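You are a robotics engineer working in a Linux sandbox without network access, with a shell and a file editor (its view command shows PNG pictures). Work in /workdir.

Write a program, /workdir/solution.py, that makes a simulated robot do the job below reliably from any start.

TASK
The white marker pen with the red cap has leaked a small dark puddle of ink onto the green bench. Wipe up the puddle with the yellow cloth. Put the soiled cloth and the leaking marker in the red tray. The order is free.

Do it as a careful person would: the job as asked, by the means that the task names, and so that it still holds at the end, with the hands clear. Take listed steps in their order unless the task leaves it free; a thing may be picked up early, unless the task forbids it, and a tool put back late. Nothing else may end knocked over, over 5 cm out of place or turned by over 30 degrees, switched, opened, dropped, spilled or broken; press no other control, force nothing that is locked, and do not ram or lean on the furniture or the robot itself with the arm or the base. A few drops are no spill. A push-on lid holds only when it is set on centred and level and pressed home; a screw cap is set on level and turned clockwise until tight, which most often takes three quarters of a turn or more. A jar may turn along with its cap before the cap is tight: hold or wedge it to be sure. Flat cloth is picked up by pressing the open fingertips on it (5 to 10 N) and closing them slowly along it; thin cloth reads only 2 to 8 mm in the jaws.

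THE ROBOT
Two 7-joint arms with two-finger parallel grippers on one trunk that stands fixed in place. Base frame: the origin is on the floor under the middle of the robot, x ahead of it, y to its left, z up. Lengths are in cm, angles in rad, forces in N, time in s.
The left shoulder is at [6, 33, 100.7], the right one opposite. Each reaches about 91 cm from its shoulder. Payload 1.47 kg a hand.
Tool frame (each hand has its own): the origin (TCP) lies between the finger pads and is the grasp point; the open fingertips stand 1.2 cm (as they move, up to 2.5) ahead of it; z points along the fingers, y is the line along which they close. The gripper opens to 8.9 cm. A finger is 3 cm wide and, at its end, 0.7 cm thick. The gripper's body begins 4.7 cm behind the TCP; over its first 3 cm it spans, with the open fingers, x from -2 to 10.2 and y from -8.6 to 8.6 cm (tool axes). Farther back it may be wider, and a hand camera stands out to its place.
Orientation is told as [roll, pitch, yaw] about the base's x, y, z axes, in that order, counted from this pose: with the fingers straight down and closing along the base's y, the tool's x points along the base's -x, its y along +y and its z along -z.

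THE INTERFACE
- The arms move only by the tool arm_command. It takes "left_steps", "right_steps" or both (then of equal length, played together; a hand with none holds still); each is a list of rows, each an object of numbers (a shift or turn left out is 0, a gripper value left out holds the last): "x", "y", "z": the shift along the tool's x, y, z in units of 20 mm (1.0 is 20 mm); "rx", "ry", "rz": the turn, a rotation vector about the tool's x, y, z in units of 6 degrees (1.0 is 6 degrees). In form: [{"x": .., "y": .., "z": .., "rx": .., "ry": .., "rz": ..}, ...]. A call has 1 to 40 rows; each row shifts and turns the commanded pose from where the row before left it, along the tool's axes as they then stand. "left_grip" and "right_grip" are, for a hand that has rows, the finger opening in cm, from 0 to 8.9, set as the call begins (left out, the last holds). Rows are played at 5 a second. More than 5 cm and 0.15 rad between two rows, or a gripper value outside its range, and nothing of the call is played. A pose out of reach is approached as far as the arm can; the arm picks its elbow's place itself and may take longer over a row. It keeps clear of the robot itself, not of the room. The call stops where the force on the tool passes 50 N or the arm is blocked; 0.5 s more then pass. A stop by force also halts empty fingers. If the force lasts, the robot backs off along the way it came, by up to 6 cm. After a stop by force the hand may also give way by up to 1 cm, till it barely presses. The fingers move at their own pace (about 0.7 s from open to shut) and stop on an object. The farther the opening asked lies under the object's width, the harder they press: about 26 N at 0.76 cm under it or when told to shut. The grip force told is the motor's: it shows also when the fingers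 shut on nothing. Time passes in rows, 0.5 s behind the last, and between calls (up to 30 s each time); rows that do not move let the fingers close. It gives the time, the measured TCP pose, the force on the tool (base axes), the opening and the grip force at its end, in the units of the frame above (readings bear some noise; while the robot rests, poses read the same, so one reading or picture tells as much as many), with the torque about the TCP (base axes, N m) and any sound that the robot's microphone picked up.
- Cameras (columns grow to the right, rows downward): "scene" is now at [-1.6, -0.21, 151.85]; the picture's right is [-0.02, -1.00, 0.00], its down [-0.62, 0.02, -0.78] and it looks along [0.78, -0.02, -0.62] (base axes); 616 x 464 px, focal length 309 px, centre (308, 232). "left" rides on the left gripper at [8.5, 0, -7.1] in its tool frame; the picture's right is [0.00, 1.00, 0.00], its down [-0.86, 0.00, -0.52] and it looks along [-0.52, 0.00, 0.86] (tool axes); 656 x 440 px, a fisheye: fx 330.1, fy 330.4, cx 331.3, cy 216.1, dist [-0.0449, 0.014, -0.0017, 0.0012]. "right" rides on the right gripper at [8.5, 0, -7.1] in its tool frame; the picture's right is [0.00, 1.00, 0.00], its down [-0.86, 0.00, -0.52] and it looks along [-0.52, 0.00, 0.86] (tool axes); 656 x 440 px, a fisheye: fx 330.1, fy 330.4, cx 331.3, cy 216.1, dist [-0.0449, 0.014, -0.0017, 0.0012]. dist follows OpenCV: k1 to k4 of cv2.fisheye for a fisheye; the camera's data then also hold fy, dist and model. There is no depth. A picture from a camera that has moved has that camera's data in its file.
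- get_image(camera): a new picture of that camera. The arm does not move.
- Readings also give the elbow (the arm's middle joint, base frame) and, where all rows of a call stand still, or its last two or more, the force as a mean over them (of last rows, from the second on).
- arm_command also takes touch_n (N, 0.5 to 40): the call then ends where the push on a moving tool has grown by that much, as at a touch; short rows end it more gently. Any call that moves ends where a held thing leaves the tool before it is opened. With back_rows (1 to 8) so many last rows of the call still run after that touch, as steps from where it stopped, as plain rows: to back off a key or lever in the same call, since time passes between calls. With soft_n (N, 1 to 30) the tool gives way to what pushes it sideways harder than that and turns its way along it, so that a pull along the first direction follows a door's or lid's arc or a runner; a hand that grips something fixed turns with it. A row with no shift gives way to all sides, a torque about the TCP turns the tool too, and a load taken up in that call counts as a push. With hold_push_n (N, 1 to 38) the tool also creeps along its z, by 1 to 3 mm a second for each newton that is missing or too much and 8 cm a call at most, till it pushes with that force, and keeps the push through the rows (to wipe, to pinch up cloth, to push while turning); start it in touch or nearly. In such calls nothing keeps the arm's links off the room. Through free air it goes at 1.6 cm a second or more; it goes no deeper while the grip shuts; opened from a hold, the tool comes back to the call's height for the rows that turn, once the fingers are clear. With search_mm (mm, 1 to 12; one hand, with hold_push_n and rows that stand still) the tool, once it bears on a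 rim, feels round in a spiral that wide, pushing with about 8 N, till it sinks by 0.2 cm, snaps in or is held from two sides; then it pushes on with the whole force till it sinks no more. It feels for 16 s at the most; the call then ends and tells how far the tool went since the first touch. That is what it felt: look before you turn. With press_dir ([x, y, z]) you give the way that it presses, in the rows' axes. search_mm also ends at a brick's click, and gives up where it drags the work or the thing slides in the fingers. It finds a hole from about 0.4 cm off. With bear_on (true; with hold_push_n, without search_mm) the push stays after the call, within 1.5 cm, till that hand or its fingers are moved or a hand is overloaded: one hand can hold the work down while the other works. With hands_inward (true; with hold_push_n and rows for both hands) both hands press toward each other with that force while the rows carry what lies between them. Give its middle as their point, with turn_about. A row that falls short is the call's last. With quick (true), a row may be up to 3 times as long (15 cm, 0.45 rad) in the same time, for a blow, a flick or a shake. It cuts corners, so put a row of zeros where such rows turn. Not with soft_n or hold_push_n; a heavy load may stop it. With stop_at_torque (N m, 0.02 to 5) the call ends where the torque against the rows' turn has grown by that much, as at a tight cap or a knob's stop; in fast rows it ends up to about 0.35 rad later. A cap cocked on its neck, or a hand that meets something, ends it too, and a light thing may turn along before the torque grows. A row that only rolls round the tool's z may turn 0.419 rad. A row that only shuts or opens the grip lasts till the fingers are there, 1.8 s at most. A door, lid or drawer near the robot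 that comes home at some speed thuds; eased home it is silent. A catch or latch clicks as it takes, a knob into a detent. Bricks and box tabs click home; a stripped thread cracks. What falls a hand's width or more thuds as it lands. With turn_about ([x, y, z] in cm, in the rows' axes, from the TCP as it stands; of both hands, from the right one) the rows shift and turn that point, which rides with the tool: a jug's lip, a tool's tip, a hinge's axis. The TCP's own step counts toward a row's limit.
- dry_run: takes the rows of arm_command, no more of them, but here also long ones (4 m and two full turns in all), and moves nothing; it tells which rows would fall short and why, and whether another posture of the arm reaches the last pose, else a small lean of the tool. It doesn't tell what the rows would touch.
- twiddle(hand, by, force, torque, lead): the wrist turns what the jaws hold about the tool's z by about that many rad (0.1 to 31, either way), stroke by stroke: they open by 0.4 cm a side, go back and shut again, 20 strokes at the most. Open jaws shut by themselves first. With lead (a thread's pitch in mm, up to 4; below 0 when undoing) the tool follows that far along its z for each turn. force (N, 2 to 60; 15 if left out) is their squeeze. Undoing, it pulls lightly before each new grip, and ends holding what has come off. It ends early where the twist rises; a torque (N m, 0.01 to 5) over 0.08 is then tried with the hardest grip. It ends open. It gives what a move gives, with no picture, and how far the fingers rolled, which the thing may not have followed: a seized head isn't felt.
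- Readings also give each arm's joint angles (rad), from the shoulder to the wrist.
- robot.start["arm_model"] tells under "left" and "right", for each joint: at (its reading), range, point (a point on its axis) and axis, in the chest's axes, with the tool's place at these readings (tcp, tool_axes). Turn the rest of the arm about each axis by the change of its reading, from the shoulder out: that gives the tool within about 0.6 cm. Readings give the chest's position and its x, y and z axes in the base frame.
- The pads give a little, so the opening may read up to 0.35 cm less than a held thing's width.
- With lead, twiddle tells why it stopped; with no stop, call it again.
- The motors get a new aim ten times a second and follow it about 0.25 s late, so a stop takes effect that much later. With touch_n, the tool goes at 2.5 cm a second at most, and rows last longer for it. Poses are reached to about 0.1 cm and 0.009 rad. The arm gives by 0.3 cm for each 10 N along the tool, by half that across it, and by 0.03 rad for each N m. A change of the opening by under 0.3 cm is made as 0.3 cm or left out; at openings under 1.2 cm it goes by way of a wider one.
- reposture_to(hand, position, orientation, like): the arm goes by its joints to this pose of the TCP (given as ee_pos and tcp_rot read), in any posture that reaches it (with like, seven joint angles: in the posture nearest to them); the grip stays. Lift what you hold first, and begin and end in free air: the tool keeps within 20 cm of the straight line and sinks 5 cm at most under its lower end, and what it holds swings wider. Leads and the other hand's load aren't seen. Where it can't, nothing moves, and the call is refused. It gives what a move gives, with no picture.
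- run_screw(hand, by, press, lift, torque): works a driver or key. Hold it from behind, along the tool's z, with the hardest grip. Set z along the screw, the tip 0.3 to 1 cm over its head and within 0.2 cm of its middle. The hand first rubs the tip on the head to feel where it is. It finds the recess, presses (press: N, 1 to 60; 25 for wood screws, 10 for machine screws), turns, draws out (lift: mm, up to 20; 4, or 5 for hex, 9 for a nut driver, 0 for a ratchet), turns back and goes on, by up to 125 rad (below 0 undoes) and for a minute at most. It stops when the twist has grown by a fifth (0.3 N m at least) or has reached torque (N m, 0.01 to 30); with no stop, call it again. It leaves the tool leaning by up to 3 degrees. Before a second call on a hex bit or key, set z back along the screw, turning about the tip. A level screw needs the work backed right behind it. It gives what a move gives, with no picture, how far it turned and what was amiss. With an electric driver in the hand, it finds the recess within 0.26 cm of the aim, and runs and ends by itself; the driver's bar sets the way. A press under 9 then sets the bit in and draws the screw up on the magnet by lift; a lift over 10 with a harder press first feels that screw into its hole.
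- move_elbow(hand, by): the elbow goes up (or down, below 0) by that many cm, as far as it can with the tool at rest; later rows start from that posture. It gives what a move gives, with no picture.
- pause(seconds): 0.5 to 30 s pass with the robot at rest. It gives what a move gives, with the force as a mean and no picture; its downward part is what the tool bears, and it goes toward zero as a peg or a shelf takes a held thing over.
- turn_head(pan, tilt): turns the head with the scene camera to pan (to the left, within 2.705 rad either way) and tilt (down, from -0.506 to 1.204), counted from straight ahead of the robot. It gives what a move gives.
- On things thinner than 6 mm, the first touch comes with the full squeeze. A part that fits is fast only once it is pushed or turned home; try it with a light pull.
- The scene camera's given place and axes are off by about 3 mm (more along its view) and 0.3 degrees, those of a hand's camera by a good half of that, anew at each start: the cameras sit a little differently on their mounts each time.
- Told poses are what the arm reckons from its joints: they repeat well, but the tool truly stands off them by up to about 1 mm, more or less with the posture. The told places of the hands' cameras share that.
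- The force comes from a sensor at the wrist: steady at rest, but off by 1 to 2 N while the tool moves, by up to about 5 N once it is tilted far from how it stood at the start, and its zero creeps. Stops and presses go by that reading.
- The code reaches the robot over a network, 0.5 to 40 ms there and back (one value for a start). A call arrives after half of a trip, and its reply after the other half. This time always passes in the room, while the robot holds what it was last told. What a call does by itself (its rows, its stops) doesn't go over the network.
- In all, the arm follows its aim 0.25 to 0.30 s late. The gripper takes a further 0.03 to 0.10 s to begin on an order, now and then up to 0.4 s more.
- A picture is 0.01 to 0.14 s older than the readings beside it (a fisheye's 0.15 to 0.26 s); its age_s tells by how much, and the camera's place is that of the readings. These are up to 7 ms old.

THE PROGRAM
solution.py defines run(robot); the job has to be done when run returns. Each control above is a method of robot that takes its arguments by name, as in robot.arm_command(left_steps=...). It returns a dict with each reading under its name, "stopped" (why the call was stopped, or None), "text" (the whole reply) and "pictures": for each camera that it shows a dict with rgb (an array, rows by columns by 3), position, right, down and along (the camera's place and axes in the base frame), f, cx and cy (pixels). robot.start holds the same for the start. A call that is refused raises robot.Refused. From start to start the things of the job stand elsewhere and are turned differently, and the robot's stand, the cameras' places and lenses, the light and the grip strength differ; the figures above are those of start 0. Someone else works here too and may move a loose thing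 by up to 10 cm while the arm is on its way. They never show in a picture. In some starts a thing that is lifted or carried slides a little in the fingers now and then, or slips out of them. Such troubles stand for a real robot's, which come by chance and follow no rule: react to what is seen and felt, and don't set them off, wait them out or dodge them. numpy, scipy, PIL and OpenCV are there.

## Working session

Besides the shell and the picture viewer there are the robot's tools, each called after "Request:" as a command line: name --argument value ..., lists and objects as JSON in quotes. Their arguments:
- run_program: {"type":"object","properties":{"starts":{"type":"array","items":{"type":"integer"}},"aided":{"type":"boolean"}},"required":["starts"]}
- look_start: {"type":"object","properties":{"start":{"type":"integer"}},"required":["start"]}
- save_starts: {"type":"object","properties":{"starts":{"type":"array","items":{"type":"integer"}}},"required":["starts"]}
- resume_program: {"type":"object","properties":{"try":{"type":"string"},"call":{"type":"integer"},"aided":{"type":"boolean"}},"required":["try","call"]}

Start 0 reads:
time_s: 0.0
left_ee_pos: [37.68, 10.65, 106.76]
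left_tcp_rot: [0.0, 0.002, 0.002]
left_force: [0.0, 0.0, 0.0]
left_torque: [0.0, 0.0, 0.0]
left_finger_gap: 8.9
left_finger_force: 0.1
left_joint angles: [0.899, -0.319, -0.239, 2.066, -0.075, 1.389, -2.456]
left_elbow: [4.31, 37.21, 130.1]
right_ee_pos: [35.32, -16.91, 112.35]
right_tcp_rot: [0.0, -0.001, -0.002]
right_force: [0.0, 0.0, 0.0]
right_torque: [0.0, 0.0, 0.0]
right_finger_gap: 8.9
right_finger_force: 0.0
right_joint angles: [1.126, -0.532, -0.436, 2.028, -0.216, 1.6, -2.403]
right_elbow: [3.4, -43.7, 128.39]
chest position: [0.0, 0.02, 100.71]
chest axes: [[1.0, 0.0, 0.0], [0.0, 1.0, 0.0], [0.0, 0.0, 1.0]]
head pan, tilt: [-0.024, 0.672]
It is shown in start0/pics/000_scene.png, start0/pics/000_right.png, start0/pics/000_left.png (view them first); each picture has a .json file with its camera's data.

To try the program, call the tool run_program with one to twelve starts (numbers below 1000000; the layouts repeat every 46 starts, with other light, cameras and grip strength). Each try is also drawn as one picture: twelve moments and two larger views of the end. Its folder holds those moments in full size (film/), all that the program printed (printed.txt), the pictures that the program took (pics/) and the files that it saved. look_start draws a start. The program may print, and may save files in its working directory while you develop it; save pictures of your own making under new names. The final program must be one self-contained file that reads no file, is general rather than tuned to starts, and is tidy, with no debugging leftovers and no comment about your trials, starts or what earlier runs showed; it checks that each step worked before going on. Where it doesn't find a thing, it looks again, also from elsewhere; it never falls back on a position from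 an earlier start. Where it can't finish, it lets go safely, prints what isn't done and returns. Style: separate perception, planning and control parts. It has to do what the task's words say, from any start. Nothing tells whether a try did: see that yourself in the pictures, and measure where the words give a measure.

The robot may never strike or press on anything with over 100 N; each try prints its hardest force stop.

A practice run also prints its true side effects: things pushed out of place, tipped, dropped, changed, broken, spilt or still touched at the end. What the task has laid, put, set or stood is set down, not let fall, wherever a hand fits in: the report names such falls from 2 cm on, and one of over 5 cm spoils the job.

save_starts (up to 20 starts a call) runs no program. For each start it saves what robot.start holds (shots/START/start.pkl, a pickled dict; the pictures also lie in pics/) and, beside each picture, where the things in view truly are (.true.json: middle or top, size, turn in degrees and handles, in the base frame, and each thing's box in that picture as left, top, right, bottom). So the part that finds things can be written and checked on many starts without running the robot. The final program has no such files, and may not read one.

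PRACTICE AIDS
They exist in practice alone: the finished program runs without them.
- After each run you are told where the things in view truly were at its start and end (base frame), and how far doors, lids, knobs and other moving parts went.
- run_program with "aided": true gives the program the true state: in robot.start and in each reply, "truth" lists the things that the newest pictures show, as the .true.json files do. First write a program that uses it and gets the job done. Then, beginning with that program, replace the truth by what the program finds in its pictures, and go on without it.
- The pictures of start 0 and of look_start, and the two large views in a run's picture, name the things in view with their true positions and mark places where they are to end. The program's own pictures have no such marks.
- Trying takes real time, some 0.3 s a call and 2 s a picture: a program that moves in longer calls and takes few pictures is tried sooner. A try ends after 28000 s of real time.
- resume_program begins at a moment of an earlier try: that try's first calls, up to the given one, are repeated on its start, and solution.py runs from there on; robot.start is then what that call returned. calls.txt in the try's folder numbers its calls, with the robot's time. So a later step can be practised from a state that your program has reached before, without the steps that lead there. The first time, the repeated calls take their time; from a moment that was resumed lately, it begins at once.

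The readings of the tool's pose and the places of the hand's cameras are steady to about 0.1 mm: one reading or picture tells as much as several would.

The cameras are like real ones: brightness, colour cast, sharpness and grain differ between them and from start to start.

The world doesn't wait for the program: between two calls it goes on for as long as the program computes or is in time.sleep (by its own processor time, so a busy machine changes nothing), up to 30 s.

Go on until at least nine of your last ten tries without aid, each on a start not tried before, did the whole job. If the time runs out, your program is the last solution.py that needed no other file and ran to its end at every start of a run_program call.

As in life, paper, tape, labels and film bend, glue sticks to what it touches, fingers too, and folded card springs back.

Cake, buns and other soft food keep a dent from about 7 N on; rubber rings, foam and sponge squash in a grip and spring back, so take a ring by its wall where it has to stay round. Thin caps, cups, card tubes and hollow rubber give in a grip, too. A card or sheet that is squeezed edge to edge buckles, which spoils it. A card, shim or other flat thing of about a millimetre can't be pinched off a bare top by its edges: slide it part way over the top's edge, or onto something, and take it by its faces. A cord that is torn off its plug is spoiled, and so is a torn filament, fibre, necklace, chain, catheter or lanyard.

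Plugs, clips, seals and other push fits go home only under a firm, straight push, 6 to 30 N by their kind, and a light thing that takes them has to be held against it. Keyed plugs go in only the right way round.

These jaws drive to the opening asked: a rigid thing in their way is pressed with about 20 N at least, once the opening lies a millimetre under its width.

```bash
cd /workdir; ls -laR . | head -50; cat start0/pics/*.json; nproc; free -g; python3 -c "import cv2, scipy, numpy; print(cv2.__version__, scipy.__version__, numpy.__version__)"
```

```text
.:
total 16
drwxr-xr-x  4 agent agent 4096 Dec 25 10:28 .
drwxr-xr-x 22 root  root  4096 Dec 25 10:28 ..
drwxr-xr-x  2 agent agent 4096 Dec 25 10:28 pics
drwxr-xr-x  3 agent agent 4096 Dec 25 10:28 start0

./pics:
total 8
drwxr-xr-x 2 agent agent 4096 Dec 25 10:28 .
drwxr-xr-x 4 agent agent 4096 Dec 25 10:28 ..

./start0:
total 12
drwxr-xr-x 3 agent agent 4096 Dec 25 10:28 .
drwxr-xr-x 4 agent agent 4096 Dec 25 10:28 ..
drwxr-xr-x 2 agent agent 4096 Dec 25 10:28 pics

./start0/pics:
total 1144
drwxr-xr-x 2 agent agent   4096 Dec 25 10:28 .
drwxr-xr-x 3 agent agent   4096 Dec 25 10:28 ..
-rw-r--r-- 1 agent agent    266 Jan  1  1970 000_left.json
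-rw-r--r-- 1 agent agent 336354 Jan  1  1970 000_left.png
-rw-r--r-- 1 agent agent    269 Jan  1  1970 000_right.json
-rw-r--r-- 1 agent agent 421704 Jan  1  1970 000_right.png
-rw-r--r-- 1 agent agent    195 Jan  1  1970 000_scene.json
-rw-r--r-- 1 agent agent 387055 Jan  1  1970 000_scene.png
{"position": [29.28, 10.66, 113.8], "right": [-0.0033, 1.0, 0.0014], "down": [0.8572, 0.0021, 0.515], "along": [0.515, 0.0029, -0.8572], "f": 330.1, "cx": 331.3, "cy": 216.1, "fy": 330.4, "dist": [-0.0449, 0.014, -0.0017, 0.0012], "model": "fisheye", "age_s": 0.186}{"position": [26.86, -17.0, 119.46], "right": [-0.0009, 1.0, 0.0009], "down": [0.8558, 0.0003, 0.5174], "along": [0.5174, 0.0012, -0.8558], "f": 330.1, "cx": 331.3, "cy": 216.1, "fy": 330.4, "dist": [-0.0449, 0.014, -0.0017, 0.0012], "model": "fisheye", "age_s": 0.241}{"position": [-1.6, -0.21, 151.85], "right": [-0.0248, -0.9997, 0.0], "down": [-0.6227, 0.0155, -0.7823], "along": [0.782, -0.0194, -0.6229], "f": 309.0, "cx": 308.0, "cy": 232.0, "age_s": 0.017}2
               total        used        free      shared  buff/cache   available
Mem:               3           0           3           0           0           3
Swap:              0           0           0
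4.12.0 1.16.1 2.3.5
```

View /workdir/start0/pics/000_scene.png

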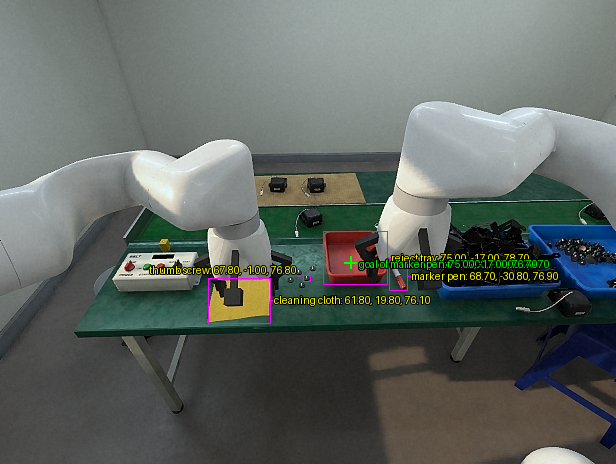

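View /workdir/start0/pics/000_right.png

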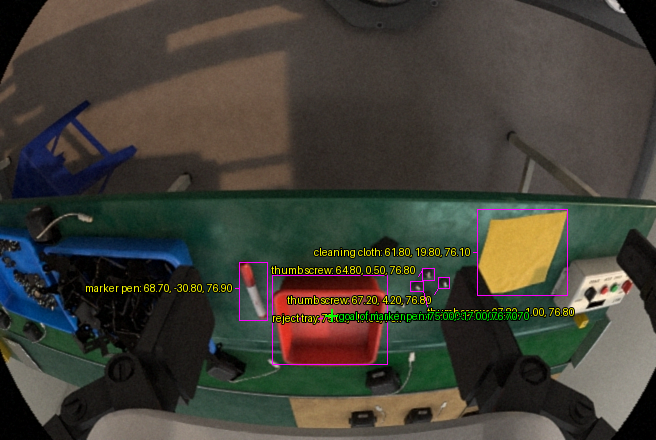

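View /workdir/start0/pics/000_left.png

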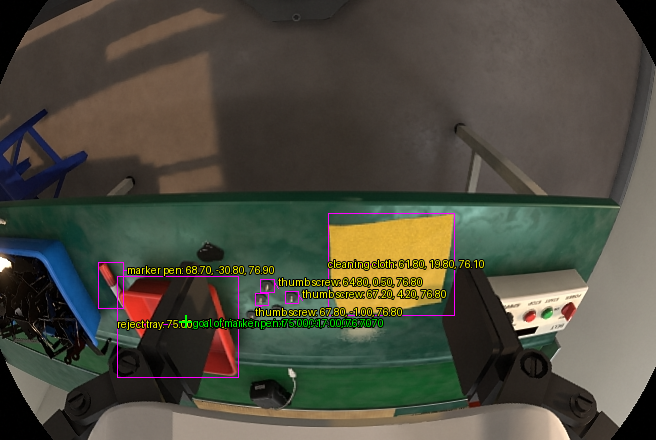

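Request:
save_starts --starts '[0,1,2,3,4,5,6,7,8,9,10,11,12,13,14,15,16,17,18,19]'

```text
shots/0: start.pkl, pics/000_scene.true.json, pics/000_right.true.json, pics/000_left.true.json
shots/1: start.pkl, pics/000_scene.true.json, pics/000_right.true.json, pics/000_left.true.json
shots/2: start.pkl, pics/000_scene.true.json, pics/000_right.true.json, pics/000_left.true.json
shots/3: start.pkl, 
shots/4: start.pkl, 
shots/5: start.pkl, pics/000_scene.true.json, pics/000_right.true.json, pics/000_left.true.json
shots/6: start.pkl, 
shots/7: start.pkl, pics/000_scene.true.json, pics/000_right.true.json, pics/000_left.true.json
shots/8: start.pkl, pics/000_scene.true.json, pics/000_right.true.json, pics/000_left.true.json
shots/9: start.pkl, pics/000_scene.true.json, pics/000_right.true.json, pics/000_left.true.json
shots/10: start.pkl, pics/000_scene.true.json, pics/000_right.true.json, pics/000_left.true.json
shots/11: start.pkl, pics/000_scene.true.json, pics/000_right.true.json, pics/000_left.true.json
shots/12: start.pkl, pics/000_scene.true.json, pics/000_right.true.json, pics/000_left.true.json
shots/13: start.pkl, 
shots/14: start.pkl, pics/000_scene.true.json, pics/000_right.true.json, pics/000_left.true.json
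shots/15: start.pkl, 
shots/16: start.pkl, pics/000_scene.true.json, pics/000_right.true.json, pics/000_left.true.json
shots/17: start.pkl, 
shots/18: start.pkl, pics/000_scene.true.json, pics/000_right.true.json, pics/000_left.true.json
shots/19: start.pkl, pics/000_scene.true.json, pics/000_right.true.json, pics/000_left.true.json
```

```bash
cd /workdir; ls shots/0 shots/0/pics shots/3 shots/3/pics; cat shots/0/pics/*.true.json; python3 -c "
import pickle
d=pickle.load(open('shots/0/start.pkl','rb'))
for k,v in d.items():
    if k=='pictures':
        for c,p in v.items(): print(c,{a:(b if a!='rgb' else b.shape) for a,b in p.items()})
    else: print(k,repr(v))
"
```

```text
shots/0:
pics
start.pkl

shots/0/pics:
000_left.json
000_left.png
000_left.true.json
000_right.json
000_right.png
000_right.true.json
000_scene.json
000_scene.png
000_scene.true.json

shots/3:
pics
start.pkl

shots/3/pics:
000_left.json
000_left.png
000_right.json
000_right.png
000_scene.json
000_scene.png
{"time_s": 0.0, "things": [{"name": "cleaning cloth", "centre": [61.8, 19.8, 76.1], "corners": [[71.3, 12.0, 76.1], [69.4, 29.6, 76.1], [51.7, 27.8, 76.1], [53.7, 10.2, 76.1]], "top_z": 76.2, "own_corners": [[51.7, 27.8, 76.1], [53.7, 10.2, 76.1], [71.3, 12.0, 76.1], [69.4, 29.6, 76.1]], "lies_open": 1.0, "box": [328, 213, 454, 315]}, {"name": "reject tray", "centre": [75.0, -17.0, 78.7], "size": [22.0, 19.0, 5.5], "yaw": 0.0, "tilt": 0, "foot_top_z": [76.0, 81.5], "box": [117, 276, 238, 377]}, {"name": "marker pen", "centre": [68.7, -30.8, 76.9], "size": [13.5, 2.0, 1.8], "yaw": -173.0, "tilt": 0, "foot_top_z": [76.0, 77.8], "box": [98, 262, 123, 308]}, {"name": "thumb screw", "centre": [64.8, 0.5, 76.8], "size": [2.1, 2.1, 1.6], "yaw": -10.0, "tilt": 180, "foot_top_z": [76.0, 77.6], "box": [260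, 279, 274, 292]}, {"name": "thumb screw", "centre": [67.2, 4.2, 76.8], "size": [2.1, 2.1, 1.6], "yaw": 170.0, "tilt": 180, "foot_top_z": [76.0, 77.6], "box": [285, 291, 298, 303]}, {"name": "thumb screw", "centre": [67.8, -1.0, 76.8], "size": [2.1, 2.1, 1.6], "yaw": 60.0, "tilt": 180, "foot_top_z": [76.0, 77.6], "box": [255, 293, 268, 305]}]}{"time_s": 0.0, "things": [{"name": "cleaning cloth", "centre": [61.8, 19.8, 76.1], "corners": [[71.3, 12.0, 76.1], [69.4, 29.6, 76.1], [51.7, 27.8, 76.1], [53.7, 10.2, 76.1]], "top_z": 76.2, "own_corners": [[51.7, 27.8, 76.1], [53.7, 10.2, 76.1], [71.3, 12.0, 76.1], [69.4, 29.6, 76.1]], "lies_open": 1.0, "box": [477, 209, 567, 295]}, {"name": "reject tray", "centre": [75.0, -17.0, 78.7], "size": [22.0, 19.0, 5.5], "yaw": 0.0, "tilt": 0, "foot_top_z": [76.0, 81.5], "box": [272, 275, 387, 364]}, {"name": "marker pen", "centre": [68.7, -30.8, 76.9], "size": [13.5, 2.0, 1.8], "yaw": -173.0, "tilt": 0, "foot_top_z": [76.0, 77.8], "box": [239, 262, 267, 320]}, {"name": "thumb screw", "centre": [64.8, 0.5, 76.8], "size": [2.1, 2.1, 1.6], "yaw": -10.0, "tilt": 180, "foot_top_z": [76.0, 77.6], "box": [422, 268, 434, 280]}, {"name": "thumb screw", "centre": [67.2, 4.2, 76.8], "size": [2.1, 2.1, 1.6], "yaw": 170.0, "tilt": 180, "foot_top_z": [76.0, 77.6], "box": [438, 277, 449, 288]}, {"name": "thumb screw", "centre": [67.8, -1.0, 76.8], "size": [2.1, 2.1, 1.6], "yaw": 60.0, "tilt": 180, "foot_top_z": [76.0, 77.6], "box": [410, 281, 423, 291]}]}{"time_s": 0.0, "things": [{"name": "cleaning cloth", "centre": [61.8, 19.8, 76.1], "corners": [[71.3, 12.0, 76.1], [69.4, 29.6, 76.1], [51.7, 27.8, 76.1], [53.7, 10.2, 76.1]], "top_z": 76.2, "own_corners": [[51.7, 27.8, 76.1], [53.7, 10.2, 76.1], [71.3, 12.0, 76.1], [69.4, 29.6, 76.1]], "lies_open": 1.0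, "box": [208, 278, 270, 323]}, {"name": "reject tray", "centre": [75.0, -17.0, 78.7], "size": [22.0, 19.0, 5.5], "yaw": 0.0, "tilt": 0, "foot_top_z": [76.0, 81.5], "box": [323, 231, 387, 284]}, {"name": "marker pen", "centre": [68.7, -30.8, 76.9], "size": [13.5, 2.0, 1.8], "yaw": -173.0, "tilt": 0, "foot_top_z": [76.0, 77.8], "box": [389, 264, 407, 290]}, {"name": "thumb screw", "centre": [64.8, 0.5, 76.8], "size": [2.1, 2.1, 1.6], "yaw": -10.0, "tilt": 180, "foot_top_z": [76.0, 77.6]}, {"name": "thumb screw", "centre": [67.2, 4.2, 76.8], "size": [2.1, 2.1, 1.6], "yaw": 170.0, "tilt": 180, "foot_top_z": [76.0, 77.6]}, {"name": "thumb screw", "centre": [67.8, -1.0, 76.8], "size": [2.1, 2.1, 1.6], "yaw": 60.0, "tilt": 180, "foot_top_z": [76.0, 77.6], "box": [303, 275, 310, 281]}]}stopped None
text 'time_s: 0.0\nleft_ee_pos: [37.68, 10.65, 106.76]\nleft_tcp_rot: [0.0, 0.002, 0.002]\nleft_force: [0.0, 0.0, 0.0]\nleft_torque: [0.0, 0.0, 0.0]\nleft_finger_gap: 8.9\nleft_finger_force: 0.1\nleft_joint angles: [0.899, -0.319, -0.239, 2.066, -0.075, 1.389, -2.456]\nleft_elbow: [4.31, 37.21, 130.1]\nright_ee_pos: [35.32, -16.91, 112.35]\nright_tcp_rot: [0.0, -0.001, -0.002]\nright_force: [0.0, 0.0, 0.0]\nright_torque: [0.0, 0.0, 0.0]\nright_finger_gap: 8.9\nright_finger_force: 0.0\nright_joint angles: [1.126, -0.532, -0.436, 2.028, -0.216, 1.6, -2.403]\nright_elbow: [3.4, -43.7, 128.39]\nchest position: [0.0, 0.02, 100.71]\nchest axes: [[1.0, 0.0, 0.0], [0.0, 1.0, 0.0], [0.0, 0.0, 1.0]]\nhead pan, tilt: [-0.024, 0.672]'
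time_s 0.0
left_ee_pos [37.68, 10.65, 106.76]
left_tcp_rot [0.0, 0.002, 0.002]
left_force [0.0, 0.0, 0.0]
left_torque [0.0, 0.0, 0.0]
left_finger_gap 8.9
left_finger_force 0.1
left_joint angles [0.899, -0.319, -0.239, 2.066, -0.075, 1.389, -2.456]
left_elbow [4.31, 37.21, 130.1]
right_ee_pos [35.32, -16.91, 112.35]
right_tcp_rot [0.0, -0.001, -0.002]
right_force [0.0, 0.0, 0.0]
right_torque [0.0, 0.0, 0.0]
right_finger_gap 8.9
right_finger_force 0.0
right_joint angles [1.126, -0.532, -0.436, 2.028, -0.216, 1.6, -2.403]
right_elbow [3.4, -43.7, 128.39]
chest position [0.0, 0.02, 100.71]
chest axes [[1.0, 0.0, 0.0], [0.0, 1.0, 0.0], [0.0, 0.0, 1.0]]
head pan, tilt [-0.024, 0.672]
scene {'position': array([ -1.6 ,  -0.21, 151.85]), 'right': array([-0.0248, -0.9997,  0.    ]), 'down': array([-0.6227,  0.0155, -0.7823]), 'along': array([ 0.782 , -0.0194, -0.6229]), 'f': 309.0, 'cx': 308.0, 'cy': 232.0, 'age_s': 0.017, 'rgb': (464, 616, 3)}
right {'position': array([ 26.86, -17.  , 119.46]), 'right': array([-9.e-04,  1.e+00,  9.e-04]), 'down': array([8.558e-01, 3.000e-04, 5.174e-01]), 'along': array([ 0.5174,  0.0012, -0.8558]), 'f': 330.1, 'cx': 331.3, 'cy': 216.1, 'fy': 330.4, 'dist': array([-0.0449,  0.014 , -0.0017,  0.0012]), 'model': 'fisheye', 'age_s': 0.241, 'rgb': (440, 656, 3)}
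left {'position': array([ 29.28,  10.66, 113.8 ]), 'right': array([-0.0033,  1.    ,  0.0014]), 'down': array([0.8572, 0.0021, 0.515 ]), 'along': array([ 0.515 ,  0.0029, -0.8572]), 'f': 330.1, 'cx': 331.3, 'cy': 216.1, 'fy': 330.4, 'dist': array([-0.0449,  0.014 , -0.0017,  0.0012]), 'model': 'fisheye', 'age_s': 0.186, 'rgb': (440, 656, 3)}
arm_model {'left': {'at': [0.89867, -0.31905, -0.23981, 2.06577, -0.0754, 1.38841, -2.45568], 'range': [[-3.05433, 3.05433], [-2.02458, 2.05949], [-3.05433, 3.05433], [-0.05236, 3.15905], [-3.05433, 3.05433], [-1.65806, 3.10669], [-3.05433, 3.05433]], 'point': [[6.0, 33.0, 0.0], [6.0, 33.0, 0.0], [0.28, 40.19, 27.82], [4.27, 37.18, 29.42], [31.82, 15.45, 30.75], [31.82, 15.45, 30.75], [37.7, 10.65, 21.04]], 'axis': [[0.0, 0.0, -1.0], [0.7825, 0.6226, 0.0], [0.1953, -0.2454, -0.9496], [0.6197, 0.7813, -0.0745], [-0.7617, 0.6216, 0.1829], [0.6322, 0.7748, -0.0004], [0.0015, -0.0007, 1.0]], 'slides': [False, False, False, False, False, False, False], 'tcp': [37.68, 10.66, 6.06], 'tool_axes': [[-1.0, -0.0016, 0.0015], [-0.0016, 1.0, 0.0007], [-0.0015, 0.0007, -1.0]]}, 'right': {'at': [1.12574, -0.53215, -0.43563, 2.02895, -0.21642, 1.60082, -2.40297], 'range': [[-3.05433, 3.05433], [-2.02458, 2.05949], [-3.05433, 3.05433], [-0.05236, 3.15905], [-3.05433, 3.05433], [-1.65806, 3.10669], [-3.05433, 3.05433]], 'point': [[6.0, -33.0, 0.0], [6.0, -33.0, 0.0], [-0.4, -46.42, 25.25], [3.37, -43.67, 27.66], [29.65, -22.04, 36.31], [29.65, -22.04, 36.31], [35.28, -16.92, 26.62]], 'axis': [[0.0, 0.0, 1.0], [-0.9026, 0.4305, 0.0], [-0.2184, -0.4579, 0.8617], [-0.6618, 0.7185, 0.2141], [0.7398, 0.6721, 0.0314], [-0.6724, 0.7402, -0.0005], [0.0014, 0.0005, -1.0]], 'slides': [False, False, False, False, False, False, False], 'tcp': [35.31, -16.92, 11.64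], 'tool_axes': [[-1.0, 0.0012, -0.0014], [0.0012, 1.0, 0.0005], [0.0014, 0.0005, -1.0]]}}
```

Request:
save_starts --starts '[20,21,22,23,24,25,26,27,28,29,30,31,32,33]'

```text
shots/20: start.pkl, pics/000_scene.true.json, pics/000_right.true.json, pics/000_left.true.json
shots/21: start.pkl, pics/000_scene.true.json, pics/000_right.true.json, pics/000_left.true.json
shots/22: start.pkl, 
shots/23: start.pkl, pics/000_scene.true.json, pics/000_right.true.json, pics/000_left.true.json
shots/24: start.pkl, pics/000_scene.true.json, pics/000_right.true.json, pics/000_left.true.json
shots/25: start.pkl, pics/000_scene.true.json, pics/000_right.true.json, pics/000_left.true.json
shots/26: start.pkl, pics/000_scene.true.json, pics/000_right.true.json, pics/000_left.true.json
shots/27: start.pkl, 
shots/28: start.pkl, 
shots/29: start.pkl, pics/000_scene.true.json, pics/000_right.true.json, pics/000_left.true.json
shots/30: start.pkl, pics/000_scene.true.json, pics/000_right.true.json, pics/000_left.true.json
shots/31: start.pkl, pics/000_scene.true.json, pics/000_right.true.json, pics/000_left.true.json
shots/32: start.pkl, pics/000_scene.true.json, pics/000_right.true.json, pics/000_left.true.json
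shots/33: start.pkl, 
```

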